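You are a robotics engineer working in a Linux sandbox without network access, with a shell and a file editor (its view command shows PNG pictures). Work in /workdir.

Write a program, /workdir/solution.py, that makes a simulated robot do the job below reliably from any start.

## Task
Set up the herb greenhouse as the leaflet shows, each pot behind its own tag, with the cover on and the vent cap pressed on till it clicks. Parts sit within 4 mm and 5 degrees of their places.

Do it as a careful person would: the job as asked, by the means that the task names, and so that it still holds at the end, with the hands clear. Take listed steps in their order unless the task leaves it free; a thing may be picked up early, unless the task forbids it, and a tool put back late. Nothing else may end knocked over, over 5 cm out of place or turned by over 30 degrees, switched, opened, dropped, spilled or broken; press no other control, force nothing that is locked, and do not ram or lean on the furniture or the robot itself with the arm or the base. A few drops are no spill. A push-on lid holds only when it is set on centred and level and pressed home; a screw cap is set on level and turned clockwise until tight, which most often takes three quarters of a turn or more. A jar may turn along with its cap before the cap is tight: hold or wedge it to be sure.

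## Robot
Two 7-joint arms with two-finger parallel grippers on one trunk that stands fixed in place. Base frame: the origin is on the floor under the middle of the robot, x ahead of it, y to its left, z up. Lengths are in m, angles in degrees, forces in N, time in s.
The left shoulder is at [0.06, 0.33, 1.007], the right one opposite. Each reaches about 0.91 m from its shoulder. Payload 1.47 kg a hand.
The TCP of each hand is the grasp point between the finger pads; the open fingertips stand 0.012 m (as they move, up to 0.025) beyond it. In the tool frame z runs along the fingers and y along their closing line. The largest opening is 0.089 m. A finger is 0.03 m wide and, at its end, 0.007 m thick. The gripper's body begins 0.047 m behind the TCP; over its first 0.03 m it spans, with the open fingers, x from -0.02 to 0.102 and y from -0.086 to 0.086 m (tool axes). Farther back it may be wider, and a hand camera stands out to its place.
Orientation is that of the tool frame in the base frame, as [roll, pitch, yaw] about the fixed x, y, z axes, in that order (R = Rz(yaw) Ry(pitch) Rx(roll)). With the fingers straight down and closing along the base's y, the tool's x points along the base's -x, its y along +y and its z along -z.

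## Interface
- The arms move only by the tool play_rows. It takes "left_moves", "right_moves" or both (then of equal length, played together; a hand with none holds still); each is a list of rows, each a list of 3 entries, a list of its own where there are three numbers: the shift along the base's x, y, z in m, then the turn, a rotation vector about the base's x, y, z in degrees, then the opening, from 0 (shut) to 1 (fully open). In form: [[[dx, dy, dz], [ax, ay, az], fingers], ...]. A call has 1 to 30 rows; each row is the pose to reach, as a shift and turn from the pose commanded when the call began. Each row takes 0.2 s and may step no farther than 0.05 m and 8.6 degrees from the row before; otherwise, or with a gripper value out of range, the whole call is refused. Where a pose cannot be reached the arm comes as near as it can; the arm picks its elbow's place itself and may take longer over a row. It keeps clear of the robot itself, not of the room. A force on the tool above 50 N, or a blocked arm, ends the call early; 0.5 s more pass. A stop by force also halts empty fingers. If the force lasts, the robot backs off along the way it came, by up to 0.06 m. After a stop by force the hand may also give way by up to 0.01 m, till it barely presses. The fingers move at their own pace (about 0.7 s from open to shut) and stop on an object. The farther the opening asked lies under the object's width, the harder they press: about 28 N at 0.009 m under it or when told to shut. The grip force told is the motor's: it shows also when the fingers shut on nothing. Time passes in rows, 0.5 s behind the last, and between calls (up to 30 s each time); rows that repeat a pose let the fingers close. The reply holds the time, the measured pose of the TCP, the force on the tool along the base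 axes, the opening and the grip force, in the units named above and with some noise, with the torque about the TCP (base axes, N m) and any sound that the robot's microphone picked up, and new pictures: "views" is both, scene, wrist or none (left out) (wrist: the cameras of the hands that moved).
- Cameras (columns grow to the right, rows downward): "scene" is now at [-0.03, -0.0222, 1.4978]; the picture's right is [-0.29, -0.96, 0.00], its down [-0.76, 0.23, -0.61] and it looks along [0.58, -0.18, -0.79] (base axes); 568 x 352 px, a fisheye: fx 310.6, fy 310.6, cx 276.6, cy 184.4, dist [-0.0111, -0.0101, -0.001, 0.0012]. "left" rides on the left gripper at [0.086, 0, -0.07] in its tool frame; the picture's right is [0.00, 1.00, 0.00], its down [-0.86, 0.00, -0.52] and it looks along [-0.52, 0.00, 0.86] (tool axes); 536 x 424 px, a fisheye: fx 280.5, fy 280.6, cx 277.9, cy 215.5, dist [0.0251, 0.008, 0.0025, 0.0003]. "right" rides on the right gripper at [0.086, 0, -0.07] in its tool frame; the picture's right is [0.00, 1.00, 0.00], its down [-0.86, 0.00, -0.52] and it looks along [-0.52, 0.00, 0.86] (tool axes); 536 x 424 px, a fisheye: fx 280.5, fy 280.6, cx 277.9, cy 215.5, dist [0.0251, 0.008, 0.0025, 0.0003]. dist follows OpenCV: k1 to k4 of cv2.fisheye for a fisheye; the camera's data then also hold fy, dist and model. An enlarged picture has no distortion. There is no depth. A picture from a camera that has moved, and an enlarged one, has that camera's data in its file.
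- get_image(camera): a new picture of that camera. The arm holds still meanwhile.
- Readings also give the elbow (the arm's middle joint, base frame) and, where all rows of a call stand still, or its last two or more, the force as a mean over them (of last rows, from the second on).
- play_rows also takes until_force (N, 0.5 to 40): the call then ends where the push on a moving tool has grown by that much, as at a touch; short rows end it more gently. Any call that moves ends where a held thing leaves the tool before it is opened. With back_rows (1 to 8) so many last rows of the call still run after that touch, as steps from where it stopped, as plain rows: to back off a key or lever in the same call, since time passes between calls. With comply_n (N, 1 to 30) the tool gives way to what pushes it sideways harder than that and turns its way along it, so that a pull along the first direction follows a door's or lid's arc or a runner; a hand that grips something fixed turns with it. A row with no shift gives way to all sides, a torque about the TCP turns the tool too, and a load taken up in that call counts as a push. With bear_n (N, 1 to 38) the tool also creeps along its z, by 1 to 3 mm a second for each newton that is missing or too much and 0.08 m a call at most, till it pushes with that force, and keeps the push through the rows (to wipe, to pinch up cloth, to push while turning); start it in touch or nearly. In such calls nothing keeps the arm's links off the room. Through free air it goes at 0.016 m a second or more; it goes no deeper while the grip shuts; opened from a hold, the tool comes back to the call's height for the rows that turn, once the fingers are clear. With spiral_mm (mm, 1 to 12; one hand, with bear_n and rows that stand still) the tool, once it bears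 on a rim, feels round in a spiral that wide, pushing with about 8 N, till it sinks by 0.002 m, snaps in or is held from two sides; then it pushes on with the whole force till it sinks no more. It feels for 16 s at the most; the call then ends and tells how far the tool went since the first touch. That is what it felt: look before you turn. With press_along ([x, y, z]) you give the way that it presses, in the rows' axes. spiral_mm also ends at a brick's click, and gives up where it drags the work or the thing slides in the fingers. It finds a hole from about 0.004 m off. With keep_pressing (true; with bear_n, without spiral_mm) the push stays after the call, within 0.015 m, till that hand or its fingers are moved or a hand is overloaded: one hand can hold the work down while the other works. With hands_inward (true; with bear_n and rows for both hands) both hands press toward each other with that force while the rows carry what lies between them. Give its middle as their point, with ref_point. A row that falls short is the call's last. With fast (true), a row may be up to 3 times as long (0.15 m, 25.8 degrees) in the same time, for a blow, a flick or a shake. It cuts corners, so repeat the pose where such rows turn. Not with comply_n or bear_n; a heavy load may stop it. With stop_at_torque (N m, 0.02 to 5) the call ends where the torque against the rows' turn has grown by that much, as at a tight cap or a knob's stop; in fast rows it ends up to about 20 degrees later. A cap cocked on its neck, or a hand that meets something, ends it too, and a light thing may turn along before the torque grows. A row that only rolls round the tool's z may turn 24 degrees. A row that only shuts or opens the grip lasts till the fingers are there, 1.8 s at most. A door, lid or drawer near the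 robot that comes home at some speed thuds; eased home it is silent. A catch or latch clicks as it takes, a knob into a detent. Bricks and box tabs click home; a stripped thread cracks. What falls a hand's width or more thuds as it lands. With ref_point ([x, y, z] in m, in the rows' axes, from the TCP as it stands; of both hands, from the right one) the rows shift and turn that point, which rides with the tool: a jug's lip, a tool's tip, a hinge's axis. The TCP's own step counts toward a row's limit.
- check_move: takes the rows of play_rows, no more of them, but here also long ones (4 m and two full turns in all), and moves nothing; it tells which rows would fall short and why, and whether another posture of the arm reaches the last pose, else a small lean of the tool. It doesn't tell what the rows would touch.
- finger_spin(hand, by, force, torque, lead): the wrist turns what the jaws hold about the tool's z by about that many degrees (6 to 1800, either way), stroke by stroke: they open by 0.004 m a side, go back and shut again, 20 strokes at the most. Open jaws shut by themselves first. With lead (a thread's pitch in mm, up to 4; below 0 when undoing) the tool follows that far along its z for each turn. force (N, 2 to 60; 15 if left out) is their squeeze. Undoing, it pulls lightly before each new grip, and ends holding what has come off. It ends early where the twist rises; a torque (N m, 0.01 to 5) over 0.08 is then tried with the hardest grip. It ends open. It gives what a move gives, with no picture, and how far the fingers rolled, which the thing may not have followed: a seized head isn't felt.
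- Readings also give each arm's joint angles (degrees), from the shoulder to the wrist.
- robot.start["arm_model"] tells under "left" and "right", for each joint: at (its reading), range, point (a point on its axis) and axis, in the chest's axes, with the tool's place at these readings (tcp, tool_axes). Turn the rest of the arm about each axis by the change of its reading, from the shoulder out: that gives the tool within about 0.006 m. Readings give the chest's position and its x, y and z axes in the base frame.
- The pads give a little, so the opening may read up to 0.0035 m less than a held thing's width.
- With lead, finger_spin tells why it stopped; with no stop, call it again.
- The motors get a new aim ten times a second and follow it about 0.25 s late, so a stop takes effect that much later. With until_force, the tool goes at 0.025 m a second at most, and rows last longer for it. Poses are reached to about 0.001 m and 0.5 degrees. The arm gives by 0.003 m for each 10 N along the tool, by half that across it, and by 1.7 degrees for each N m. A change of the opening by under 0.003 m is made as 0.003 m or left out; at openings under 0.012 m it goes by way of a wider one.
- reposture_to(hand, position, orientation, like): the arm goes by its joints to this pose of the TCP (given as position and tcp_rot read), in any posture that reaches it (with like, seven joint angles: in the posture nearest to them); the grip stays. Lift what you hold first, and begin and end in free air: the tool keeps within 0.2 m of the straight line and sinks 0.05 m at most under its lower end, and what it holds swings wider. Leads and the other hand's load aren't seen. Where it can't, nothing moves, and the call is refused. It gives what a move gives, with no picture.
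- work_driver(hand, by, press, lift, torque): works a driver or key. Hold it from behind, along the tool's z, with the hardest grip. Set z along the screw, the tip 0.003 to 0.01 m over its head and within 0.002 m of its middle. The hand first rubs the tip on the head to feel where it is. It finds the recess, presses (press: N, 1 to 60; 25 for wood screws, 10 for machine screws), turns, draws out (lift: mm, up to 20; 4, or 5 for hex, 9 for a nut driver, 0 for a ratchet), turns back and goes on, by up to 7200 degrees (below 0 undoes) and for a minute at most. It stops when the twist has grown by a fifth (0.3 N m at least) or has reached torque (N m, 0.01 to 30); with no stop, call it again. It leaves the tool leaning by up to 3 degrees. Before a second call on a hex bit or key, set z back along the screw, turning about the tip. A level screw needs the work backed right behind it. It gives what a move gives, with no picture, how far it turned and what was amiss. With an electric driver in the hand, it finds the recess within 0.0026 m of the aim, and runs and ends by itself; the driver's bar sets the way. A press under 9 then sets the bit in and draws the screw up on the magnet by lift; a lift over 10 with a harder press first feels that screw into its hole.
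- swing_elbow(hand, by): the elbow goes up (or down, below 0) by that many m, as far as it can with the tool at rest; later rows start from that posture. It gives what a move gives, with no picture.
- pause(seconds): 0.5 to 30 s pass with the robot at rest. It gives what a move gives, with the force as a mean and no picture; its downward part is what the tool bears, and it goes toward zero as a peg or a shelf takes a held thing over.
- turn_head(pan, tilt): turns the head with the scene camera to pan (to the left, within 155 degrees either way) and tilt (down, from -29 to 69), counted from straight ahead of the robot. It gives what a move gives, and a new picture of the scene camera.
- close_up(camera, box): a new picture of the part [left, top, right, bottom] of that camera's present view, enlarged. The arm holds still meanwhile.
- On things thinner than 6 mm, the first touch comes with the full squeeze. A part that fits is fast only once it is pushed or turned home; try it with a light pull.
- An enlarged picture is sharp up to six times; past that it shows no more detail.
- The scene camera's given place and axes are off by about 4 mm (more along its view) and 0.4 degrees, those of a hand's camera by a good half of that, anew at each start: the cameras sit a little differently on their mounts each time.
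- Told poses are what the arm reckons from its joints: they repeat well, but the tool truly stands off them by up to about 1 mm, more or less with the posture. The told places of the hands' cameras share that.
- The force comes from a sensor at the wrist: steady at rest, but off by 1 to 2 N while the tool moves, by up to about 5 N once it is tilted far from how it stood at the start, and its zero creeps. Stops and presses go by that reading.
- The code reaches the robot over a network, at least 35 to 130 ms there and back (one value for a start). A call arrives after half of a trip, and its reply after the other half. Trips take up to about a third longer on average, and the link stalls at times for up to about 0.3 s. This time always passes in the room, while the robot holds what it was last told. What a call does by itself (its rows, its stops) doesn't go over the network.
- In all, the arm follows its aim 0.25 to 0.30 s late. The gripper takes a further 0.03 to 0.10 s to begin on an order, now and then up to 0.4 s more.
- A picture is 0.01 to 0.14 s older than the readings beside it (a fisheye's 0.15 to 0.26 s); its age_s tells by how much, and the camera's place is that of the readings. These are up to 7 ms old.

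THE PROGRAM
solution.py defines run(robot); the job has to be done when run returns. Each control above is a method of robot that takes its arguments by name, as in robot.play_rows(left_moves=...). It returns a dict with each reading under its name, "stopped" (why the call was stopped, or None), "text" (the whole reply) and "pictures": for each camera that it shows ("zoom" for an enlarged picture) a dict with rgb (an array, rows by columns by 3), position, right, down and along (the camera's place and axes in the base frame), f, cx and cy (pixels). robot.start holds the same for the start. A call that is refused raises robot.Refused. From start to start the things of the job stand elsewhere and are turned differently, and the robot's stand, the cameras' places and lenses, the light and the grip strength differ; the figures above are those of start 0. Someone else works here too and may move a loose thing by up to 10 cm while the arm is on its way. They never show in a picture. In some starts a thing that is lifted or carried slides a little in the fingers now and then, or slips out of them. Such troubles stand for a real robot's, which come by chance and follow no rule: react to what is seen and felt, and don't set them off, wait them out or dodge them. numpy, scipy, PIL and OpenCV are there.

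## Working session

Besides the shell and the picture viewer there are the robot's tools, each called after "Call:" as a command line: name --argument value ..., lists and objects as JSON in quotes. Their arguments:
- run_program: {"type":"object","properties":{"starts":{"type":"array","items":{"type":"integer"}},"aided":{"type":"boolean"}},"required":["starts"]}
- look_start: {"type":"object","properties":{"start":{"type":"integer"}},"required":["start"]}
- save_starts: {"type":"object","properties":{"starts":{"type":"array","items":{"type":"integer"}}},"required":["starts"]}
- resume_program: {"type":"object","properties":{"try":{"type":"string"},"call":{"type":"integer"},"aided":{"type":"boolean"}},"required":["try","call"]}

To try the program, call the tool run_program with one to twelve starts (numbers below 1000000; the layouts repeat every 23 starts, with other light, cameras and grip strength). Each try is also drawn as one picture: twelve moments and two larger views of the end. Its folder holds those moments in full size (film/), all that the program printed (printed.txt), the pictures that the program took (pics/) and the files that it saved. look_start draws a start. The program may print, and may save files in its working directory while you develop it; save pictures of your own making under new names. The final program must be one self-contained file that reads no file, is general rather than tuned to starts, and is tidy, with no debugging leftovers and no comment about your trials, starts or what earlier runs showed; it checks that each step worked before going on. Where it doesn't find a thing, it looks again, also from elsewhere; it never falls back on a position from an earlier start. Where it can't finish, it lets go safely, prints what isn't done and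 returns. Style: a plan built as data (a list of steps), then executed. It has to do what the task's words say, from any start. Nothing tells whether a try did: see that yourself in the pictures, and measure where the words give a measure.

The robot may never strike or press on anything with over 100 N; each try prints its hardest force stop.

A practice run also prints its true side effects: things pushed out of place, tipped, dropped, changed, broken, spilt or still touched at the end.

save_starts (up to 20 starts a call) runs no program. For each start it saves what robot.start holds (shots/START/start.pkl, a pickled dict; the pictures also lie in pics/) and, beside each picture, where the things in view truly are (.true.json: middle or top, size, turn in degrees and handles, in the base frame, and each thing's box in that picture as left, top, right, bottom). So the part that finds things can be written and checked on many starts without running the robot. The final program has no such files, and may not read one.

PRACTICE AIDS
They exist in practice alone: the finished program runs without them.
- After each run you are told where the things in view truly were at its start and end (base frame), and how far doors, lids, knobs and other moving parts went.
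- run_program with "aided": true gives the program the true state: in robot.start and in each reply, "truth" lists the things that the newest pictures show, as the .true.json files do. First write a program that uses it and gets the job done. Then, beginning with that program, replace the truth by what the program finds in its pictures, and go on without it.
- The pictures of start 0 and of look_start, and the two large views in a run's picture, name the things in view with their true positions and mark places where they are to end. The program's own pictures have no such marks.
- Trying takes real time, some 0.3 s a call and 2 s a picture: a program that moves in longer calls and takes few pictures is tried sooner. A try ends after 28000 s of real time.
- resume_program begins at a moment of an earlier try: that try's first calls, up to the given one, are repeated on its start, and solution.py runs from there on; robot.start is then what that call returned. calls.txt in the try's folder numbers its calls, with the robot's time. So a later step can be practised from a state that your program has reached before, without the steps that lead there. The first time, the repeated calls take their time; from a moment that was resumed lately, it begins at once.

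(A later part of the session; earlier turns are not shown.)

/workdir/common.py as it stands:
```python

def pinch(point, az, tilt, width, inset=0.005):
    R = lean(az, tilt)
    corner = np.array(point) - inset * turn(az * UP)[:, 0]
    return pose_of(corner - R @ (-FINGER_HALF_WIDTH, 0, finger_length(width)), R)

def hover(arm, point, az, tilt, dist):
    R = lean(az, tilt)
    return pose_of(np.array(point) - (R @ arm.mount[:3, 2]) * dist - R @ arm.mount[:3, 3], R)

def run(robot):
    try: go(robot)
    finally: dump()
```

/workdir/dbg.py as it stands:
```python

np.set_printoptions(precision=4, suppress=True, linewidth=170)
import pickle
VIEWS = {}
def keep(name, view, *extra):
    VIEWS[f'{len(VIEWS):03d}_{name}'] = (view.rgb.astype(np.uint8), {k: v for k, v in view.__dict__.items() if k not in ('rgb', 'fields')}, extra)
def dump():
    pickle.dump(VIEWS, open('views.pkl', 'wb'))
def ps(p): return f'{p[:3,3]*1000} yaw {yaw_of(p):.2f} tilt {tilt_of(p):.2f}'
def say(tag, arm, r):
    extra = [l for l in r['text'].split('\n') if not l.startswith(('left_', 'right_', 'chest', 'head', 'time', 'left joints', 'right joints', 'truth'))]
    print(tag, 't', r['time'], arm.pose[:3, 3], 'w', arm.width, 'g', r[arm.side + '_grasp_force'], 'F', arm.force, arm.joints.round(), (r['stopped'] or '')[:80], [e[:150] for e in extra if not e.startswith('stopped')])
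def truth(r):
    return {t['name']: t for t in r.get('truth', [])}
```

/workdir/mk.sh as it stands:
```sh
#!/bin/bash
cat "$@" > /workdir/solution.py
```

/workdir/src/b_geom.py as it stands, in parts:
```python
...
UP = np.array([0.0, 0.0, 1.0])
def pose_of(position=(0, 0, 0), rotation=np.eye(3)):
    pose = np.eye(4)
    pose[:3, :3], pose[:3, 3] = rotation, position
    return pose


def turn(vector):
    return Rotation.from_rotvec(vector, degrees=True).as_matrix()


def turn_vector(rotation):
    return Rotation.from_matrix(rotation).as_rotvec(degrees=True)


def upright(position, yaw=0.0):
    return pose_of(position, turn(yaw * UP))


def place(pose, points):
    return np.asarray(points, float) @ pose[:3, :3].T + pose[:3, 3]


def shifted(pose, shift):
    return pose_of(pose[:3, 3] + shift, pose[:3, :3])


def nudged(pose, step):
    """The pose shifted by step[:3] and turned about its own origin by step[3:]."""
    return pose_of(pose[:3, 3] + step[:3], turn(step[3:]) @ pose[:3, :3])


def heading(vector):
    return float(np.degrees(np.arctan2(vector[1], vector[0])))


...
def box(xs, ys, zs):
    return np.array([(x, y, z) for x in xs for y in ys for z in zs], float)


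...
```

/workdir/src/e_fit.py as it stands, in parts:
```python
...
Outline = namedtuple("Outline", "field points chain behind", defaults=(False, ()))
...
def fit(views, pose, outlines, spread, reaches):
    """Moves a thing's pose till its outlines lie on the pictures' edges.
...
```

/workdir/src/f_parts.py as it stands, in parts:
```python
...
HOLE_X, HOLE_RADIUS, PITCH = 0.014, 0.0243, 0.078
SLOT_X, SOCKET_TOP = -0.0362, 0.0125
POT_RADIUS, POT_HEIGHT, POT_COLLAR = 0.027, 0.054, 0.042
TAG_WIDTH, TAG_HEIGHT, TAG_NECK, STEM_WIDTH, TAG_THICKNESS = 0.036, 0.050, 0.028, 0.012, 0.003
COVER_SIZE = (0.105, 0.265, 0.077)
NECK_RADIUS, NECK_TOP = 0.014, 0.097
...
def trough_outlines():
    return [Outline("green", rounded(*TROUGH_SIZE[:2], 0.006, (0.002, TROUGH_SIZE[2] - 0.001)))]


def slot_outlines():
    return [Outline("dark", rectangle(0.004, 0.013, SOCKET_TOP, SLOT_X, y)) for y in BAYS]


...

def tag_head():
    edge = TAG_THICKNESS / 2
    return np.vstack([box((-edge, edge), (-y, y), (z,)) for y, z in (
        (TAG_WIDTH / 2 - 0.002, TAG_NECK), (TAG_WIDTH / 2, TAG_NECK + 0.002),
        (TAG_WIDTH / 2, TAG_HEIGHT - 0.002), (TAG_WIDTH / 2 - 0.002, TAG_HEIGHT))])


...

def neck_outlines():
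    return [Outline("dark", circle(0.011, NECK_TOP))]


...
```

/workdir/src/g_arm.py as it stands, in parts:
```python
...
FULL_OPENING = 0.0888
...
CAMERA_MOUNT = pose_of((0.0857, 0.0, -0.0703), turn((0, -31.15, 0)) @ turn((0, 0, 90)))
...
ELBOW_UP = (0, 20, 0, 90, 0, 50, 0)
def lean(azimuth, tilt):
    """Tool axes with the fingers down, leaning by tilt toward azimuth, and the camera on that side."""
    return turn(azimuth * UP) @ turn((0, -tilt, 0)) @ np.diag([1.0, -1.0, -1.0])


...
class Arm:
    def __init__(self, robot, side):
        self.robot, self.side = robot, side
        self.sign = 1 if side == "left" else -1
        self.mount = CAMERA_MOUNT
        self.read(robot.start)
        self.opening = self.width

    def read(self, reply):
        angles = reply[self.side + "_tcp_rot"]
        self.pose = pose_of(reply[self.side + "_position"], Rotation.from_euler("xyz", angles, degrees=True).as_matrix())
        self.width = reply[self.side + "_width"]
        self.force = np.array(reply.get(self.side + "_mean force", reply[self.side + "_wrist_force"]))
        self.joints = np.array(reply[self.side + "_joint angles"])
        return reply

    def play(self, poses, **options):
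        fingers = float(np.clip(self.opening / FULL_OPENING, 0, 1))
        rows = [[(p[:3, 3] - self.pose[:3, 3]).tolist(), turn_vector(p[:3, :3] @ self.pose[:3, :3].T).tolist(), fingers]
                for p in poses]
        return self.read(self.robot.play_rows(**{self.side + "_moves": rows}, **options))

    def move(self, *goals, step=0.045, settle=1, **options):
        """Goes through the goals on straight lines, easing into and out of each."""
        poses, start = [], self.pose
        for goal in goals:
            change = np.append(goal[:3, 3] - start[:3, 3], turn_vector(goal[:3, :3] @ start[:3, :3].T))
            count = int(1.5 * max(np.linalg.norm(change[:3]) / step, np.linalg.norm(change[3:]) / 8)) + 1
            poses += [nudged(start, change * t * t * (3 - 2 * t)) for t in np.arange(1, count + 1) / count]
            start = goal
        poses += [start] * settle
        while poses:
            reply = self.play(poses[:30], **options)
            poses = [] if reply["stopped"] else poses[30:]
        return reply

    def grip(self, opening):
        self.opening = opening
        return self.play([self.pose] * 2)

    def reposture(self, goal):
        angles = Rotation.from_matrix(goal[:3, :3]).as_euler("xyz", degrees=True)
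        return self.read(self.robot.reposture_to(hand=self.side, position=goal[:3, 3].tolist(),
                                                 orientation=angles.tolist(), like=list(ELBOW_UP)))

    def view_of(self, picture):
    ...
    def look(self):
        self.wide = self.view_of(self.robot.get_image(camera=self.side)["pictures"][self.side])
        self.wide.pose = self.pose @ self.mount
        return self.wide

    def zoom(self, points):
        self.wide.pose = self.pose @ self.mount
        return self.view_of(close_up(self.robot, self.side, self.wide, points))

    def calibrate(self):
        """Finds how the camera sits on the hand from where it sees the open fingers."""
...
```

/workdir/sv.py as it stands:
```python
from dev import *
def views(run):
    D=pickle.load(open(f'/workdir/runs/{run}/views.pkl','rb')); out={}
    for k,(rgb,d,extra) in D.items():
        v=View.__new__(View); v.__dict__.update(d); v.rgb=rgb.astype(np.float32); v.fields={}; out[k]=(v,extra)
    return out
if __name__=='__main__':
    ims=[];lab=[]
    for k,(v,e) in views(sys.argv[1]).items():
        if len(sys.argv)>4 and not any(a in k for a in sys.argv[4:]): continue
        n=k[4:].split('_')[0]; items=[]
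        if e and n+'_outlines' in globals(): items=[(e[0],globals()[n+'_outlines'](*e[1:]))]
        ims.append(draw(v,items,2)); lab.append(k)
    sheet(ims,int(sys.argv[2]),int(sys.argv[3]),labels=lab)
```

```bash
cd /workdir; python - <<'EOF'
import re
s=open('src/f_parts.py').read()
s=s.replace("0.036, 0.050, 0.028, 0.012, 0.003","0.036, 0.050, 0.024, 0.0118, 0.003")
a=s.index("def tag_head():"); b=s.index("def neck_outlines")
s=s[:a]+'''def plate(profile):
    """A part of a tag from its half widths at some heights."""
    return np.vstack([box((-TAG_THICKNESS / 2, TAG_THICKNESS / 2), (-y, y), (z,)) for y, z in profile])


TAG_HEAD = plate([(TAG_WIDTH / 2, TAG_NECK), (TAG_WIDTH / 2, TAG_HEIGHT - 0.004),
                  (TAG_WIDTH / 2 - 0.0012, TAG_HEIGHT - 0.0012), (TAG_WIDTH / 2 - 0.004, TAG_HEIGHT)])
TAG_STEM = plate([(0.003, 0.0), (STEM_WIDTH / 2, 0.005), (STEM_WIDTH / 2, TAG_NECK)])


def tag_outlines(colour):
    return [Outline(colour, TAG_HEAD, behind=[TAG_STEM]), Outline(colour, TAG_STEM, behind=[TAG_HEAD])]


'''+s[b:]
open('src/f_parts.py','w').write(s)
EOF
cat > e6.py <<'EOF'

def go(robot):
    L, R = Arm(robot, 'left'), Arm(robot, 'right')
    L.mount = pose_of([0.0844, -0.0015, -0.0715], CAMERA_MOUNT[:3, :3])
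    say('grip', L, L.grip(0.0))
    deck = upright([0.7261906, 0.0068316, 0.7935], -6.06)
    y = PITCH
    tag = deck @ pose_of((SLOT_X - 0.001, y, SOCKET_TOP + 0.0095))
    held = np.linalg.inv(L.pose) @ tag
    L.look()
    for dx in (0, -0.4, 0.4, -0.8, 0.8, -1.2, 1.2):
        z = L.zoom(place(L.pose @ held, box((-.025, .025), (-.025, .025), (-.01, .05))))
        f = fit([z], L.pose @ held, tag_outlines('red'), [.002, .002, .0003, 2, 2, 2], (.002, .001, .0005, .0003)); keep('tag_z', z, f.pose, 'red')
        held = np.linalg.inv(L.pose) @ f.pose
        s = fit([z], deck, slot_outlines()[:1], [.002, .002, 0, 0, 0, 0], (.002, .001, .0005))
        slot = s.pose @ pose_of((SLOT_X + dx / 1000, y, SOCKET_TOP))
        d = np.linalg.inv(slot) @ f.pose
        print(dx, 'tag', ps(d), turn_vector(d[:3, :3]), f[1:], 'slot', ps(s.pose), s[1:])
        say('over', L, L.move(shifted(slot, 0.003 * UP) @ np.linalg.inv(held), step=0.01, settle=3))
        print(ps(np.linalg.inv(slot) @ L.pose @ held))
        say('down', L, L.move(shifted(slot, -0.008 * UP) @ np.linalg.inv(held), step=0.003, until_force=2))
        print(ps(np.linalg.inv(slot) @ L.pose @ held))
        say('up', L, L.move(shifted(L.pose, (slot[2, 3] + 0.008 - (L.pose @ held)[2, 3]) * UP), step=0.01, settle=3))
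    slot = s.pose @ pose_of((SLOT_X, y, SOCKET_TOP))
    say('over', L, L.move(shifted(slot, 0.003 * UP) @ np.linalg.inv(held), step=0.01, settle=3))
    say('down', L, L.move(shifted(slot, -0.026 * UP) @ np.linalg.inv(held), step=0.004, until_force=3))
    print(ps(np.linalg.inv(slot) @ L.pose @ held))
    keep('x', L.look())
    say('open', L, L.grip(0.044))
    r = L.move(shifted(L.pose, 0.04 * UP), step=0.02, settle=3, views='wrist'); print(truth(r)['basil tag'], truth(r)['herb trough'])
    keep('x', L.look())
EOF
./mk.sh src/*.py dbg.py common.py e6.py
```

```text
(no output)
```

Call:
resume_program --try "007_start0" --call 88 --aided true

```text
start 0: the program ran to its end; ended at 187 s after 36 calls; force stops 0; side effects: none; picture: runs/009_start0/film.png
truly, at the start (base frame, m): herb trough middle [0.725, 0.005, 0.771], turned -96.0 degrees; pot deck middle [0.669, -0.237, 0.777], turned 2.0 degrees; basil pot middle [0.675, 0.24, 0.789], turned -90.0 degrees; basil tag middle [0.766, 0.34, 0.775], turned -90.0 degrees; chives pot middle [0.765, 0.24, 0.789], turned -40.0 degrees; chives tag middle [0.636, 0.34, 0.775], turned -90.0 degrees; sage pot middle [0.565, 0.239, 0.789], turned -156.0 degrees; sage tag middle [0.701, 0.34, 0.775], turned -90.0 degrees; clear cover middle [0.675, -0.368, 0.798], turned 2.0 degrees; vent cap middle [0.575, 0.34, 0.757], turned -90.0 degrees; right herb greenhouse board middle [0.672, -0.302, 0.751], turned -88.0 degrees
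truly, at the end (base frame, m): herb trough middle [0.725, 0.005, 0.771], turned -96.0 degrees; pot deck middle [0.725, 0.006, 0.805], turned -96.0 degrees; basil pot middle [0.746, 0.082, 0.793], turned -133.0 degrees; basil tag middle [0.697, 0.087, 0.807], turned -96.0 degrees; chives pot middle [0.739, 0.004, 0.793], turned -77.0 degrees; chives tag middle [0.636, 0.34, 0.775], turned -90.0 degrees; sage pot middle [0.731, -0.074, 0.793], turned 164.0 degrees; sage tag middle [0.701, 0.34, 0.775], turned -90.0 degrees; clear cover middle [0.675, -0.368, 0.798], turned 2.0 degrees; vent cap middle [0.575, 0.34, 0.757], turned -90.0 degrees; left herb greenhouse board middle [0.69, 0.285, 0.758], turned -90.0 degrees; herb greenhouse leaflet middle [0.974, -0.026, 0.873], turned -92.0 degrees; right herb greenhouse board middle [0.672, -0.302, 0.751], turned -88.0 degrees
36.  97. -53.  33.  51.]  []
[ 0.9189 -0.5913  3.7574] yaw -0.08 tilt 0.25
down t 166.4 [0.6963 0.0877 0.8641] w 0.036 g 27.2 F [0.1 0.  0. ] [ -8.  38.  36.  97. -53.  32.  52.] stopped in row 4 (left hand): the force on the tool changed by as much as was as []
[ 1.1053 -0.2272  1.6613] yaw -0.04 tilt 0.17
up t 167.9 [0.6959 0.0881 0.8702] w 0.036 g 27.2 F [-0.12  0.12 -0.5 ] [ -8.  38.  36.  97. -52.  33.  51.]  []
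-1.2 tag [ 2.502  -0.3029  7.6929] yaw -0.00 tilt 0.31 [-0.0613 -0.3067 -0.0009] (0.6407185628742516, 0.5964285714285714) slot [724.6444   6.1787 793.5   ] yaw -6.06 tilt 0.00 (0.5287356321839081, 1.0)
over t 169.6 [0.6938 0.0883 0.8655] w 0.036 g 27.1 F [-0.06 -0.16 -0.28] [ -8.  38.  36.  97. -52.  33.  51.]  []
[-0.1987  0.1152  2.9676] yaw 0.03 tilt 0.48
down t 171.4 [0.6944 0.0891 0.8577] w 0.036 g 27.2 F [ 0.   0.1 -0.4] [ -8.  38.  35.  97. -53.  32.  52.] stopped in row 6 (left hand): the force on the tool changed by as much as was as []
[ 0.5116  0.5362 -4.822 ] yaw 0.10 tilt 0.11
up t 173.1 [0.6934 0.0887 0.8715] w 0.036 g 27.1 F [ 0.    0.09 -0.09] [ -9.  37.  36.  98. -51.  33.  50.]  []
1.2 tag [-2.5042  0.2729  8.9102] yaw -0.14 tilt 0.17 [ 0.1491  0.0746 -0.1369] (0.6566265060240963, 0.5928571428571429) slot [724.2705   6.0527 793.5   ] yaw -6.06 tilt 0.00 (0.8488372093023255, 1.0)
over t 174.7 [0.6959 0.0884 0.865 ] w 0.036 g 27.1 F [ 0.17  0.11 -0.41] [ -8.  38.  35.  97. -52.  32.  51.]  []
[0.0137 0.3281 2.4093] yaw -0.09 tilt 0.25
down t 176.8 [0.6958 0.0882 0.8546] w 0.036 g 26.6 F [-0.5  0.2 -0.8] [ -7.  39.  34.  98. -54.  31.  53.]  []
[ 0.5386 -0.3865 -7.9598] yaw 0.34 tilt 0.60
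up t 178.7 [0.6955 0.0885 0.8708] w 0.036 g 27.6 F [-0.21 -0.17 -0.26] [ -8.  37.  35.  98. -52.  32.  51.]  []
over t 180.1 [0.6946 0.0881 0.8652] w 0.036 g 27.4 F [ 0.04  0.02 -0.26] [ -8.  38.  35.  97. -52.  32.  51.]  []
down t 183.1 [0.6951 0.0879 0.8398] w 0.036 g 26.9 F [0.  0.  0.5] [ -6.  40.  32.  97. -54.  30.  53.] stopped in row 12 (left hand): the force on the tool changed by as much as was a []
[  0.471   -0.2536 -22.7907] yaw -0.09 tilt 0.25
open t 184.5 [0.6951 0.0879 0.8398] w 0.044 g 0.0 F [ 0.04 -0.06  0.06] [ -6.  40.  32.  97. -54.  30.  53.]  []
{'name': 'basil tag', 'centre': [0.697, 0.087, 0.807], 'size': [0.036, 0.003, 0.05], 'yaw': -96.0, 'tilt': 0, 'foot_top_z': [0.782, 0.832]} {'name': 'herb trough', 'centre': [0.725, 0.005, 0.771], 'size': [0.28, 0.12, 0.062], 'yaw': -96.0, 'tilt': 0, 'foot_top_z': [0.74, 0.802]}
```

```bash
cd /workdir; cut -c1-200 runs/009_start0/printed.txt | head -40; python sv.py 009_start0 3 600 000 003 005 007 008
```

```text
grip t 140.6 [0.6967 0.0878 0.8716] w 0.036 g 26.8 F [ 0.05  0.02 -0.55] [ -9.  39.  38.  95. -50.  36.  48.]  []
0 tag [-0.9532 -0.2499  9.4072] yaw -0.05 tilt 2.28 [ 0.3954  2.244  -0.0562] (0.6424242424242425, 0.5913978494623656) slot [725.4361   6.1018 793.5   ] yaw -6.06 tilt 0.00 (0.8823529411764706, 1.0)
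over t 142.4 [0.6958 0.0889 0.8657] w 0.036 g 26.6 F [-0.08  0.09 -0.45] [ -9.  38.  36.  97. -53.  32.  52.]  []
[0.2909 0.4885 3.5571] yaw -0.09 tilt 0.14
down t 144.4 [0.6952 0.0883 0.8543] w 0.036 g 26.8 F [-0.4 -0.3 -0.6] [ -8.  39.  35.  97. -54.  31.  53.]  []
[-0.2424 -0.1715 -7.8429] yaw -0.09 tilt 0.14
up t 146.3 [0.6948 0.0887 0.8699] w 0.036 g 27.4 F [ 0.04  0.13 -0.56] [ -9.  38.  36.  98. -52.  33.  51.]  []
-0.4 tag [ 0.1062 -0.0952  7.6882] yaw -0.14 tilt 0.54 [ 0.3506 -0.4131 -0.1432] (0.6303030303030303, 0.5871886120996441) slot [725.3144   6.4359 793.5   ] yaw -6.06 tilt 0.00 (0.5402298850574713, 1.0
over t 147.9 [0.6959 0.0893 0.8655] w 0.036 g 26.9 F [ 0.12  0.03 -0.35] [-10.  39.  37.  97. -53.  33.  51.]  []
[0.7476 0.0925 3.2808] yaw -0.12 tilt 0.19
down t 150.2 [0.6949 0.089  0.8538] w 0.036 g 27.3 F [ 0.3 -0.1 -0.3] [ -9.  39.  36.  97. -54.  32.  53.]  []
[-0.2047 -0.2926 -8.4192] yaw 0.38 tilt 0.19
up t 152.1 [0.6949 0.0892 0.8703] w 0.036 g 27.2 F [ 0.02 -0.04 -0.56] [-10.  38.  37.  97. -52.  33.  51.]  []
0.4 tag [-0.694   0.1784  8.0093] yaw 0.36 tilt 0.29 [-0.289  -0.0063  0.3621] (0.6424242424242425, 0.5871886120996441) slot [724.9308   6.1589 793.5   ] yaw -6.06 tilt 0.00 (0.5747126436781609, 1.0)
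over t 153.7 [0.6954 0.088  0.8652] w 0.036 g 27.3 F [-0.13  0.23 -0.51] [ -9.  38.  37.  97. -53.  33.  51.]  []
[-0.083  -0.4523  2.9   ] yaw -0.07 tilt 0.25
down t 155.8 [0.6956 0.0888 0.8539] w 0.036 g 27.4 F [ 0.1  0.2 -0.4] [ -9.  40.  36.  97. -54.  32.  52.]  []
[ 0.0335 -0.164  -8.3907] yaw -0.14 tilt 0.29
up t 157.7 [0.6956 0.089  0.8703] w 0.036 g 27.5 F [-0.08  0.   -0.47] [-10.  38.  37.  97. -52.  33.  50.]  []
-0.8 tag [1.2591 0.3423 7.9354] yaw -0.13 tilt 0.41 [-0.4086 -0.0322 -0.1313] (0.6484848484848484, 0.5871886120996441) slot [724.8488   5.8225 793.5   ] yaw -6.06 tilt 0.00 (0.632183908045977, 1.0)
over t 159.3 [0.6948 0.0884 0.8655] w 0.036 g 26.9 F [ 0.07 -0.07 -0.24] [ -9.  38.  36.  97. -53.  33.  51.]  []
[0.4252 0.1863 3.1221] yaw -0.16 tilt 0.14
down t 161.5 [0.6942 0.0886 0.855 ] w 0.036 g 27.3 F [ 1.  -0.1 -0.4] [ -8.  39.  35.  98. -54.  32.  53.] stopped in row 7 (left hand): the force on the tool changed by as much as was as []
[ 0.2075  0.344  -7.3624] yaw 0.34 tilt 0.35
up t 163.3 [0.6937 0.0886 0.871 ] w 0.036 g 27.2 F [ 0.08  0.03 -0.44] [ -9.  37.  36.  98. -52.  33.  52.]  []
0.8 tag [-1.7644  0.1467  8.5574] yaw 0.42 tilt 0.25 [-0.245   0.0296  0.424 ] (0.6265060240963856, 0.5928571428571429) slot [724.3708   5.8746 793.5   ] yaw -6.06 tilt 0.00 (0.7558139534883721, 1.0)
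over t 165.0 [0.6963 0.0876 0.8662] w 0.036 g 27.4 F [-0.15 -0.17 -0.27] [ -8.  38.  36.  97. -53.  33.  51.]  []
[ 0.9189 -0.5913  3.7574] yaw -0.08 tilt 0.25
down t 166.4 [0.6963 0.0877 0.8641] w 0.036 g 27.2 F [0.1 0.  0. ] [ -8.  38.  36.  97. -53.  32.  52.] stopped in row 4 (left hand): the force on the tool changed by as much as was as []
[ 1.1053 -0.2272  1.6613] yaw -0.04 tilt 0.17
up t 167.9 [0.6959 0.0881 0.8702] w 0.036 g 27.2 F [-0.12  0.12 -0.5 ] [ -8.  38.  36.  97. -52.  33.  51.]  []
-1.2 tag [ 2.502  -0.3029  7.6929] yaw -0.00 tilt 0.31 [-0.0613 -0.3067 -0.0009] (0.6407185628742516, 0.5964285714285714) slot [724.6444   6.1787 793.5   ] yaw -6.06 tilt 0.00 (0.5287356321839081, 1.0
over t 169.6 [0.6938 0.0883 0.8655] w 0.036 g 27.1 F [-0.06 -0.16 -0.28] [ -8.  38.  36.  97. -52.  33.  51.]  []
[-0.1987  0.1152  2.9676] yaw 0.03 tilt 0.48
down t 171.4 [0.6944 0.0891 0.8577] w 0.036 g 27.2 F [ 0.   0.1 -0.4] [ -8.  38.  35.  97. -53.  32.  52.] stopped in row 6 (left hand): the force on the tool changed by as much as was as []
[ 0.5116  0.5362 -4.822 ] yaw 0.10 tilt 0.11
up t 173.1 [0.6934 0.0887 0.8715] w 0.036 g 27.1 F [ 0.    0.09 -0.09] [ -9.  37.  36.  98. -51.  33.  50.]  []
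1.2 tag [-2.5042  0.2729  8.9102] yaw -0.14 tilt 0.17 [ 0.1491  0.0746 -0.1369] (0.6566265060240963, 0.5928571428571429) slot [724.2705   6.0527 793.5   ] yaw -6.06 tilt 0.00 (0.8488372093023255, 1.0)
over t 174.7 [0.6959 0.0884 0.865 ] w 0.036 g 27.1 F [ 0.17  0.11 -0.41] [ -8.  38.  35.  97. -52.  32.  51.]  []
[0.0137 0.3281 2.4093] yaw -0.09 tilt 0.25
```

View /workdir/tmp/m.png

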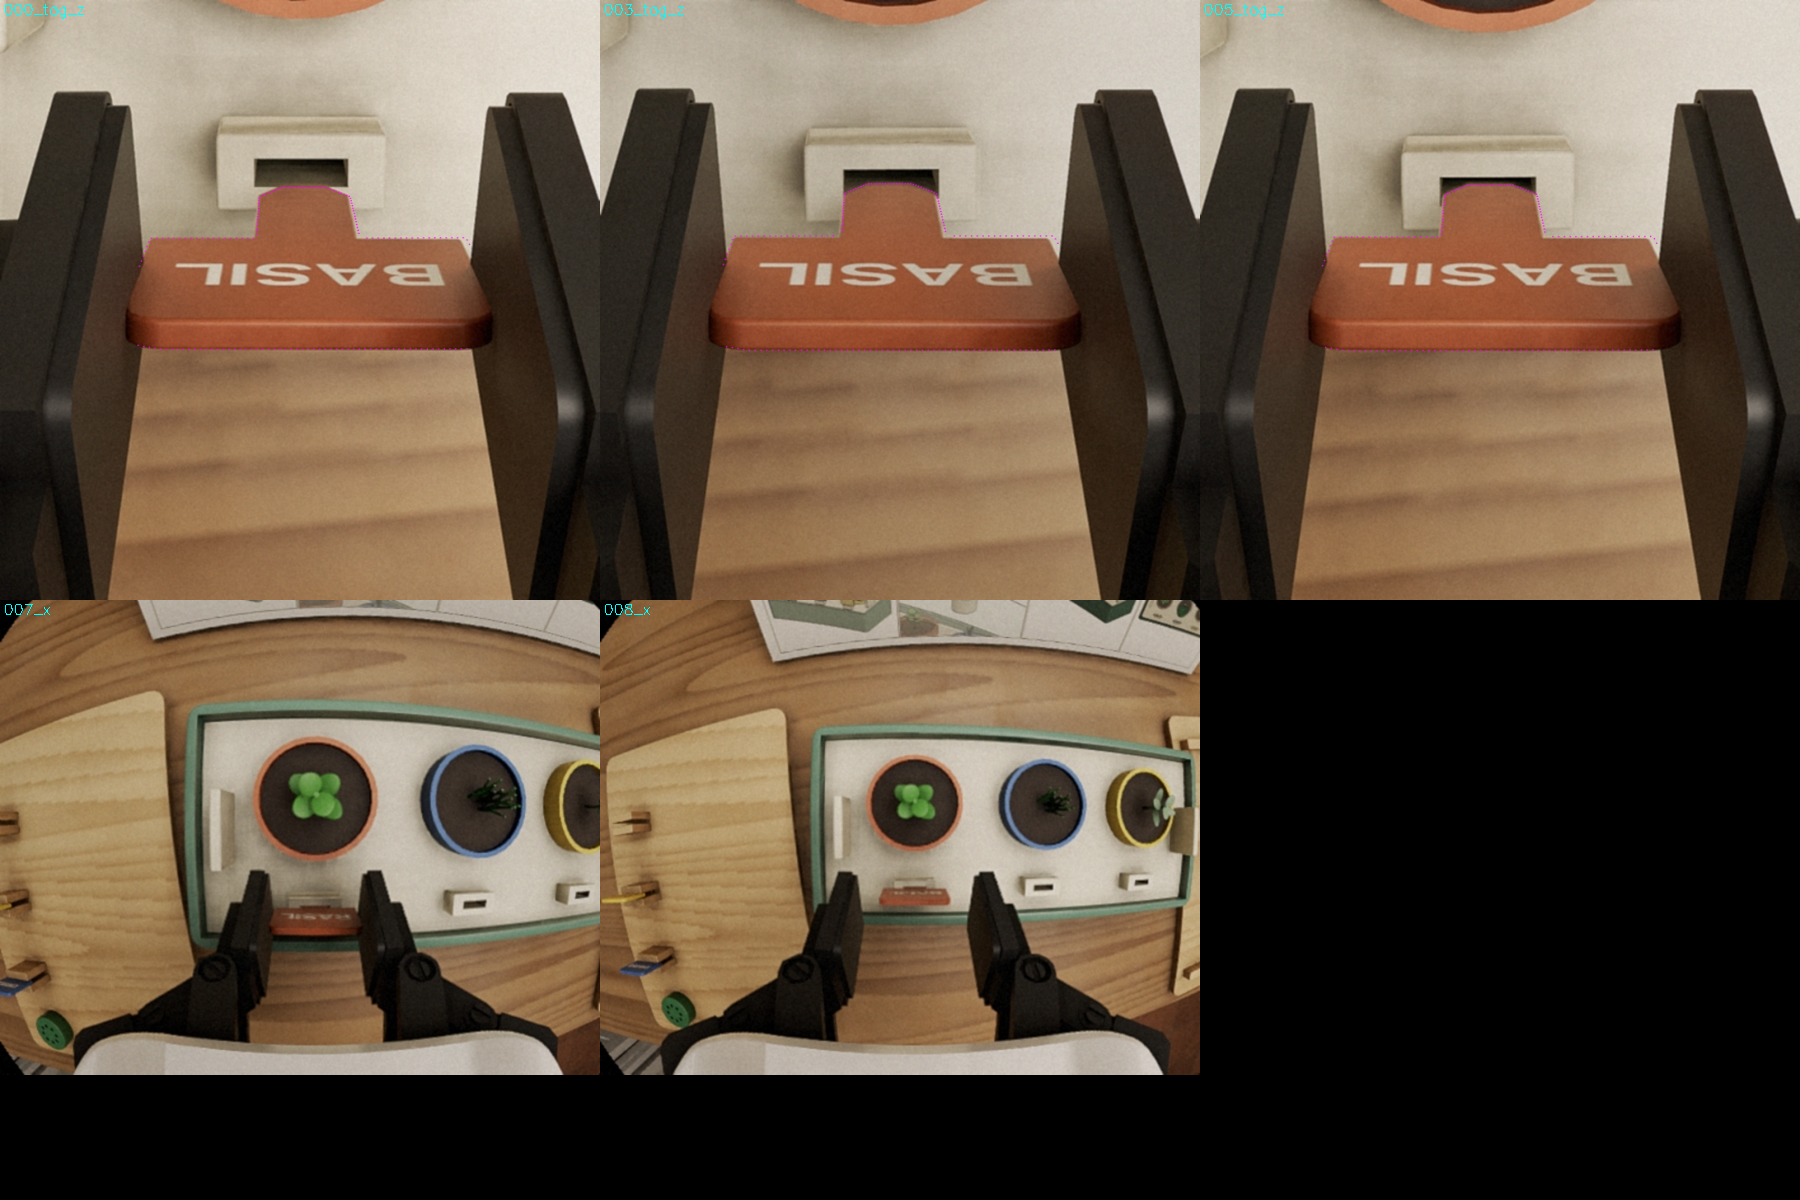

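```bash
cd /workdir; cat > e6.py <<'EOF'

def go(robot):
    L = Arm(robot, 'left')
    L.opening = 0.05
    L.move(shifted(L.pose, 0.02 * UP), settle=3)
    p0 = L.pose.copy(); c = np.zeros(3)
    def step(d, n=1, hold=1, **k):
        nonlocal c
        rows = [[(np.array(d) / 1000 * (i + 1) / n).tolist(), [0, 0, 0], 0.56] for i in range(n)]
        r = L.read(robot.play_rows(left_moves=rows + [rows[-1]] * hold, **k)); c = c + d
        print(r['time'], 'cmd', c, 'err', ((L.pose[:3, 3] - p0[:3, 3]) * 1000 - c).round(2), turn_vector(L.pose[:3, :3] @ p0[:3, :3].T).round(2), L.joints)
    for i in range(3): step([0, 0, 0])
    for i in range(8): step([0.3, 0, 0])
    for i in range(8): step([-0.3, 0, 0])
    for i in range(3): step([0, 0, 0], hold=5)
    for i in range(3):
        step([0, 0, 20], 5); step([0, 0, -10], 5); step([0, 0, -5], 5); step([0, 0, -5], 5, until_force=3); step([0, 0, 0], hold=5)
EOF
./mk.sh src/*.py dbg.py common.py e6.py; tail -3 runs/009_start0/calls.txt
```

```text
122 184.5 s play_rows
123 186.6 s play_rows
124 186.7 s get_image
```

Call:
resume_program --try "009_start0" --call 124

```text
start 0: the program ran to its end; ended at 242 s after 38 calls; force stops 0; side effects: none; picture: runs/010_start0/film.png
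truly, at the start (base frame, m): herb trough middle [0.725, 0.005, 0.771], turned -96.0 degrees; pot deck middle [0.669, -0.237, 0.777], turned 2.0 degrees; basil pot middle [0.675, 0.24, 0.789], turned -90.0 degrees; basil tag middle [0.766, 0.34, 0.775], turned -90.0 degrees; chives pot middle [0.765, 0.24, 0.789], turned -40.0 degrees; chives tag middle [0.636, 0.34, 0.775], turned -90.0 degrees; sage pot middle [0.565, 0.239, 0.789], turned -156.0 degrees; sage tag middle [0.701, 0.34, 0.775], turned -90.0 degrees; clear cover middle [0.675, -0.368, 0.798], turned 2.0 degrees; vent cap middle [0.575, 0.34, 0.757], turned -90.0 degrees; right herb greenhouse board middle [0.672, -0.302, 0.751], turned -88.0 degrees
truly, at the end (base frame, m): herb trough middle [0.725, 0.005, 0.771], turned -96.0 degrees; pot deck middle [0.725, 0.006, 0.805], turned -96.0 degrees; basil pot middle [0.746, 0.082, 0.793], turned -133.0 degrees; basil tag middle [0.697, 0.087, 0.807], turned -96.0 degrees; chives pot middle [0.739, 0.004, 0.793], turned -77.0 degrees; chives tag middle [0.636, 0.34, 0.775], turned -90.0 degrees; sage pot middle [0.731, -0.074, 0.793], turned 164.0 degrees; sage tag middle [0.701, 0.34, 0.775], turned -90.0 degrees; clear cover middle [0.675, -0.368, 0.798], turned 2.0 degrees; vent cap middle [0.575, 0.34, 0.757], turned -90.0 degrees; left herb greenhouse board middle [0.69, 0.285, 0.758], turned -90.0 degrees; herb greenhouse leaflet middle [0.974, -0.026, 0.873], turned -92.0 degrees; right herb greenhouse board middle [0.672, -0.302, 0.751], turned -88.0 degrees
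.8 0.  0. ] err [ 0.1  0.2 -0.2] [0. 0. 0.] [ -8.7  34.9  36.8  96.3 -47.1  35.4  46.8]
203.2 cmd [1.5 0.  0. ] err [ 0.5  0.2 -0.1] [0. 0. 0.] [ -8.7  34.9  36.8  96.2 -47.1  35.4  46.8]
204.3 cmd [1.2 0.  0. ] err [ 0.7  0.2 -0.1] [0. 0. 0.] [ -8.7  34.9  36.8  96.2 -47.1  35.4  46.8]
205.4 cmd [0.9 0.  0. ] err [ 1.   0.2 -0.1] [0. 0. 0.] [ -8.7  34.9  36.8  96.2 -47.1  35.4  46.8]
206.5 cmd [0.6 0.  0. ] err [ 0.   0.1 -0.1] [0. 0. 0.] [ -8.8  34.7  36.8  96.5 -47.1  35.3  46.9]
207.6 cmd [0.3 0.  0. ] err [ 0.3  0.1 -0.1] [0. 0. 0.] [ -8.8  34.8  36.8  96.5 -47.1  35.3  46.9]
208.6 cmd [-0.  0.  0.] err [ 0.6  0.1 -0.1] [0. 0. 0.] [ -8.8  34.8  36.8  96.5 -47.1  35.3  46.9]
210.5 cmd [-0.  0.  0.] err [ 0.6  0.1 -0.1] [0. 0. 0.] [ -8.8  34.8  36.8  96.5 -47.1  35.3  46.9]
212.4 cmd [-0.  0.  0.] err [ 0.6  0.1 -0.1] [0. 0. 0.] [ -8.8  34.8  36.8  96.5 -47.1  35.3  46.9]
214.2 cmd [-0.  0.  0.] err [ 0.6  0.1 -0.1] [0. 0. 0.] [ -8.8  34.8  36.8  96.5 -47.1  35.3  46.9]
216.1 cmd [-0.  0. 20.] err [ 0.7 -0.1  0.4] [-0.01 -0.1  -0.  ] [ -9.5  33.1  38.2  95.8 -44.8  37.3  45. ]
218.0 cmd [-0.  0. 10.] err [ 0.4 -0.2 -0.3] [0. 0. 0.] [ -9.   33.9  37.3  96.2 -45.7  36.2  45.9]
219.9 cmd [-0.  0.  5.] err [ 0.5 -0.2  0.1] [0. 0. 0.] [ -8.7  34.2  36.9  96.4 -46.2  35.7  46.3]
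221.7 cmd [-0.  0.  0.] err [ 0.5  0.2 -0.1] [0. 0. 0.] [ -8.4  34.6  36.4  96.6 -46.7  35.2  46.8]
223.6 cmd [-0.  0.  0.] err [0.5 0.2 0. ] [0. 0. 0.] [ -8.4  34.6  36.4  96.6 -46.7  35.2  46.8]
225.5 cmd [-0.  0. 20.] err [ 0.6 -0.4  0.4] [0. 0. 0.] [ -9.1  33.   37.7  95.8 -44.5  37.2  44.9]
227.4 cmd [-0.  0. 10.] err [ 0.9 -0.3  0.4] [0. 0. 0.] [ -8.6  33.7  36.9  96.2 -45.3  36.2  45.7]
229.3 cmd [-0.  0.  5.] err [ 0.6 -0.4  0. ] [0. 0. 0.] [ -8.3  34.1  36.4  96.4 -45.8  35.6  46.1]
231.1 cmd [-0.  0.  0.] err [ 0.7 -0.1  0.1] [0. 0. 0.] [ -8.1  34.4  36.   96.6 -46.3  35.   46.6]
233.0 cmd [-0.  0.  0.] err [ 0.7 -0.1  0.3] [0. 0. 0.] [ -8.1  34.4  36.   96.6 -46.3  35.   46.6]
234.9 cmd [-0.  0. 20.] err [ 0.4 -0.5 -0.1] [-0.09  0.01 -0.05] [-10.1  33.5  39.   95.7 -45.6  37.6  45.5]
236.8 cmd [-0.  0. 10.] err [0.8 0.2 0.1] [0. 0. 0.] [ -9.6  34.2  38.2  96.1 -46.5  36.6  46.2]
238.6 cmd [-0.  0.  5.] err [ 0.7 -0.2  0.3] [0. 0. 0.] [ -9.3  34.5  37.7  96.2 -46.9  36.1  46.6]
240.5 cmd [-0.  0.  0.] err [ 0.5 -0.1 -0.3] [0. 0. 0.] [ -9.   34.9  37.3  96.4 -47.4  35.5  47.1]
242.4 cmd [-0.  0.  0.] err [ 0.6 -0.2 -0.1] [0. 0. 0.] [ -9.   34.9  37.3  96.4 -47.4  35.5  47.1]
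```

```bash
cd /workdir
python - <<'EOF'
s=open('src/g_arm.py').read()
s=s.replace('''        self.read(robot.start)
        self.opening = self.width
''','''        self.read(robot.start)
        self.aim, self.opening = self.pose, self.width
''')
s=s.replace('''        rows = [[(p[:3, 3] - self.pose[:3, 3]).tolist(), turn_vector(p[:3, :3] @ self.pose[:3, :3].T).tolist(), fingers]
                for p in poses]
        return self.read(self.robot.play_rows(**{self.side + "_moves": rows}, **options))
''','''        rows = [[step[:3].tolist(), step[3:].tolist(), fingers] for step in (between(self.aim, p) for p in poses)]
        reply = self.read(self.robot.play_rows(**{self.side + "_moves": rows}, **options))
        miss = between(poses[-1], self.pose)
        arrived = not reply["stopped"] and np.linalg.norm(miss[:3]) < 0.0015 and np.linalg.norm(miss[3:]) < 1
        self.aim = nudged(poses[-1], 0.3 * miss) if arrived else self.pose
        return reply
''')
s=s.replace("poses, start = [], self.pose","poses, start = [], self.aim")
s=s.replace("change = np.append(goal[:3, 3] - start[:3, 3], turn_vector(goal[:3, :3] @ start[:3, :3].T))","change = between(start, goal)")
s=s.replace("return self.play([self.pose] * 2)","return self.play([self.aim] * 2)")
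s=s.replace('''        return self.read(self.robot.reposture_to(hand=self.side, position=goal[:3, 3].tolist(),
                                                 orientation=angles.tolist(), like=list(ELBOW_UP)))
''','''        reply = self.read(self.robot.reposture_to(hand=self.side, position=goal[:3, 3].tolist(),
                                                  orientation=angles.tolist(), like=list(ELBOW_UP)))
        self.aim = self.pose
        return reply
''')
open('src/g_arm.py','w').write(s)
s=open('src/b_geom.py').read()
s=s.replace('''def heading(''','''def between(start, goal):
    """The step that nudges start to goal."""
    return np.append(goal[:3, 3] - start[:3, 3], turn_vector(goal[:3, :3] @ start[:3, :3].T))


def heading(''')
open('src/b_geom.py','w').write(s)
EOF
cat > e7.py <<'EOF'

def go(robot):
    L, R = Arm(robot, 'left'), Arm(robot, 'right')
    say('park', L, L.move(pose_of([0.55, 0.42, 1.0], lean(0, 15))))
    T = truth(robot.turn_head(pan=0, tilt=44))
    tp = lambda n, z, dy=90: upright(T[n]['centre'][:2] + [z], T[n]['yaw'] + dy)
    trough, cover = tp('herb trough', .74), tp('clear cover', .75)
    R.opening = FULL_OPENING
    say('hov', R, R.move(hover(R, trough[:3, 3] + [-.02, -.03, .06], 15, 32, 0.24), settle=3))
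    print(R.calibrate(), R.mount[:3, 3])
    v = R.look(); f = fit([v], trough, trough_outlines(), [.01, .01, .005, 0, 0, 3], (.008, .004, .002, .001)); trough = f.pose; keep('trough', v, f.pose)
    print('trough', ps(f.pose), f[1:])
    for az, tilt, dist in ((90, 30, 0.22), (45, 30, 0.2), (0, 30, 0.2), (0, 15, 0.2), (-40, 28, 0.2)):
        say('hov', R, R.move(hover(R, place(cover, (0, 0, NECK_TOP)), az, tilt, dist), settle=3))
        v = R.look(); keep('cover_w', v, cover)
        keep('cover_z', R.zoom(place(cover, box((-.03, .03), (-.03, .03), (0.07, .1)))), cover)
    f = fit([v], cover, neck_outlines(), [.005, .005, 0, 0, 0, 0], (.004, .002, .001)); cover = f.pose; print(ps(cover), f[1:])
    g = pinch(place(cover, (0, 0, COVER_SIZE[2] + 0.003)), -40, 28, 0.028, 0.004)
    R.opening = 0.05
    say('above', R, R.move(shifted(g, 0.04 * UP), settle=2))
    say('down', R, R.move(g, until_force=3))
    say('shut', R, R.grip(0))
    keep('cover_w', R.look(), cover)
    held = np.linalg.inv(R.pose) @ cover
    say('lift', R, R.move(shifted(R.pose, 0.11 * UP), step=0.02, settle=3))
    keep('cover_w', R.look(), R.pose @ held)
    seat = trough @ pose_of(0.054 * UP, turn(180 * UP))
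    r = R.move(shifted(seat, 0.065 * UP) @ np.linalg.inv(held), step=0.03, settle=3, views='both'); say('carry', R, r)
    print(truth(r)['clear cover'], ps(R.pose @ held))
    keep('cover_w', R.look(), R.pose @ held)
    r = R.move(shifted(seat, 0.015 * UP) @ np.linalg.inv(held), until_force=3, views='both'); say('lower', R, r)
    keep('cover_w', R.look(), R.pose @ held)
    r = R.move(shifted(seat, -0.01 * UP) @ np.linalg.inv(held), step=0.004, until_force=5, views='both'); say('lower', R, r)
    print(truth(r)['clear cover'], ps(R.pose @ held))
    say('open', R, R.grip(0.05))
    r = R.move(shifted(R.pose, 0.05 * UP), step=0.02, settle=3, views='both'); print(truth(r)['clear cover'], truth(r)['herb trough'])
    keep('cover_w', R.look(), seat)
    say('park', R, R.move(pose_of([0.5, -0.42, 1.02], lean(0, 15))))
EOF
./mk.sh src/*.py dbg.py common.py e7.py
```

```text
(no output)
```

Call:
resume_program --try "009_start0" --call 124 --aided true

```text
start 0: the program ran to its end; ended at 240 s after 35 calls; force stops 0; side effects: none; picture: runs/011_start0/film.png
truly, at the start (base frame, m): herb trough middle [0.725, 0.005, 0.771], turned -96.0 degrees; pot deck middle [0.669, -0.237, 0.777], turned 2.0 degrees; basil pot middle [0.675, 0.24, 0.789], turned -90.0 degrees; basil tag middle [0.766, 0.34, 0.775], turned -90.0 degrees; chives pot middle [0.765, 0.24, 0.789], turned -40.0 degrees; chives tag middle [0.636, 0.34, 0.775], turned -90.0 degrees; sage pot middle [0.565, 0.239, 0.789], turned -156.0 degrees; sage tag middle [0.701, 0.34, 0.775], turned -90.0 degrees; clear cover middle [0.675, -0.368, 0.798], turned 2.0 degrees; vent cap middle [0.575, 0.34, 0.757], turned -90.0 degrees; right herb greenhouse board middle [0.672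, -0.302, 0.751], turned -88.0 degrees
truly, at the end (base frame, m): herb trough middle [0.725, 0.005, 0.771], turned -96.0 degrees; pot deck middle [0.725, 0.006, 0.805], turned -96.0 degrees; basil pot middle [0.746, 0.082, 0.793], turned -133.0 degrees; basil tag middle [0.697, 0.087, 0.807], turned -96.0 degrees; chives pot middle [0.739, 0.004, 0.793], turned -77.0 degrees; chives tag middle [0.636, 0.34, 0.775], turned -90.0 degrees; sage pot middle [0.731, -0.074, 0.793], turned 164.0 degrees; sage tag middle [0.701, 0.34, 0.775], turned -90.0 degrees; clear cover middle [0.721, 0.004, 0.855], turned 78.0 degrees; vent cap middle [0.575, 0.34, 0.757], turned -90.0 degrees; left herb greenhouse board middle [0.69, 0.285, 0.758], turned -90.0 degrees; right herb greenhouse board middle [0.672, -0.302, 0.751], turned -88.0 degrees
5)
hov t 200.2 [ 0.6767 -0.4013  0.9617] w 0.0887 g 0.0 F [-0.47  0.41 -0.4 ] [-50.  50.  56.  69.  -9.  80. -93.]  []
hov t 203.6 [ 0.6515 -0.3939  0.9409] w 0.0887 g 0.0 F [-0.65  0.47  0.06] [-65.  26.  59. 110.   4.  39. -61.]  []
hov t 206.9 [ 0.6408 -0.3693  0.9414] w 0.0887 g 0.1 F [-0.66  0.71  0.52] [-42.   9.  38. 125.  -8.  18.   1.]  []
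hov t 209.1 [ 0.6665 -0.3698  0.9475] w 0.0887 g 0.1 F [-0.36  0.46  0.12] [-35.  20.  35. 103. -15.  46.   5.]  []
hov t 212.2 [ 0.6508 -0.3493  0.9424] w 0.0887 g 0.0 F [-0.51  0.54  0.4 ] [-18.  13.  22. 113. -38.  40.  69.]  []
[ 674.7976 -368.1484  750.    ] yaw 92.00 tilt 0.00 (1.0, 1.0)
above t 214.0 [ 0.673  -0.3665  0.8992] w 0.05 g 0.0 F [-0.17  0.59  0.36] [-19.  21.  21. 109. -45.  37.  73.]  []
down t 216.6 [ 0.6729 -0.3662  0.8587] w 0.05 g 0.0 F [-0.5  0.9  0.7] [-17.  25.  18. 110. -50.  33.  78.]  []
shut t 218.1 [ 0.6728 -0.3659  0.859 ] w 0.028 g 28.2 F [-0.75  0.32  0.63] [-17.  25.  18. 110. -50.  33.  78.]  []
lift t 221.5 [ 0.673  -0.3662  0.9688] w 0.028 g 28.1 F [-0.48  0.49 -0.89] [-19.  16.  22. 106. -36.  44.  65.]  []
carry t 226.7 [0.7223 0.0031 0.9671] w 0.0275 g 28.1 F [-0.44  0.45 -1.34] [ -6.  46.  48.  75. -34.  45.  -0.]  []
{'name': 'clear cover', 'centre': [0.724, 0.005, 0.903], 'size': [0.265, 0.105, 0.097], 'yaw': 78.0, 'tilt': 0, 'foot_top_z': [0.854, 0.952]} [724.8346   5.015  858.1048] yaw 173.95 tilt 0.13
lower t 229.8 [0.7218 0.0037 0.9195] w 0.0275 g 28.4 F [-0.6  0.9  0.1] [ -6.  48.  45.  79. -36.  39.   1.] stopped in row 3 (right hand): the force on the tool changed by as much as was a []
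lower t 231.6 [0.7223 0.0037 0.9194] w 0.0275 g 27.4 F [-0.4  0.6  0.6] [ -6.  48.  45.  79. -36.  39.   1.] stopped in row 5 (right hand): the force on the tool changed by as much as was a []
{'name': 'clear cover', 'centre': [0.724, 0.005, 0.856], 'size': [0.265, 0.105, 0.097], 'yaw': 78.0, 'tilt': 1, 'foot_top_z': [0.805, 0.906]} [725.0897   5.616  810.411 ] yaw 173.90 tilt 0.20
open t 233.1 [0.7223 0.0038 0.9194] w 0.05 g 0.1 F [-0.43  0.45  0.22] [ -6.  48.  45.  79. -36.  39.   1.]  []
{'name': 'clear cover', 'centre': [0.721, 0.004, 0.855], 'size': [0.265, 0.105, 0.097], 'yaw': 78.0, 'tilt': 3, 'foot_top_z': [0.802, 0.909]} {'name': 'herb trough', 'centre': [0.725, 0.005, 0.771], 'size': [0.28, 0.12, 0.062], 'yaw': -96.0, 'tilt': 0, 'foot_top_z': [0.74, 0.802]}
park t 239.6 [ 0.5003 -0.4199  1.02  ] w 0.05 g 0.0 F [-0.4  0.6  0.2] [-59. -22.  41. 129.  23.  56. -30.]  []
```

```bash
cd /workdir; python sv.py 011_start0 4 500 cover_w
```

```text
(no output)
```

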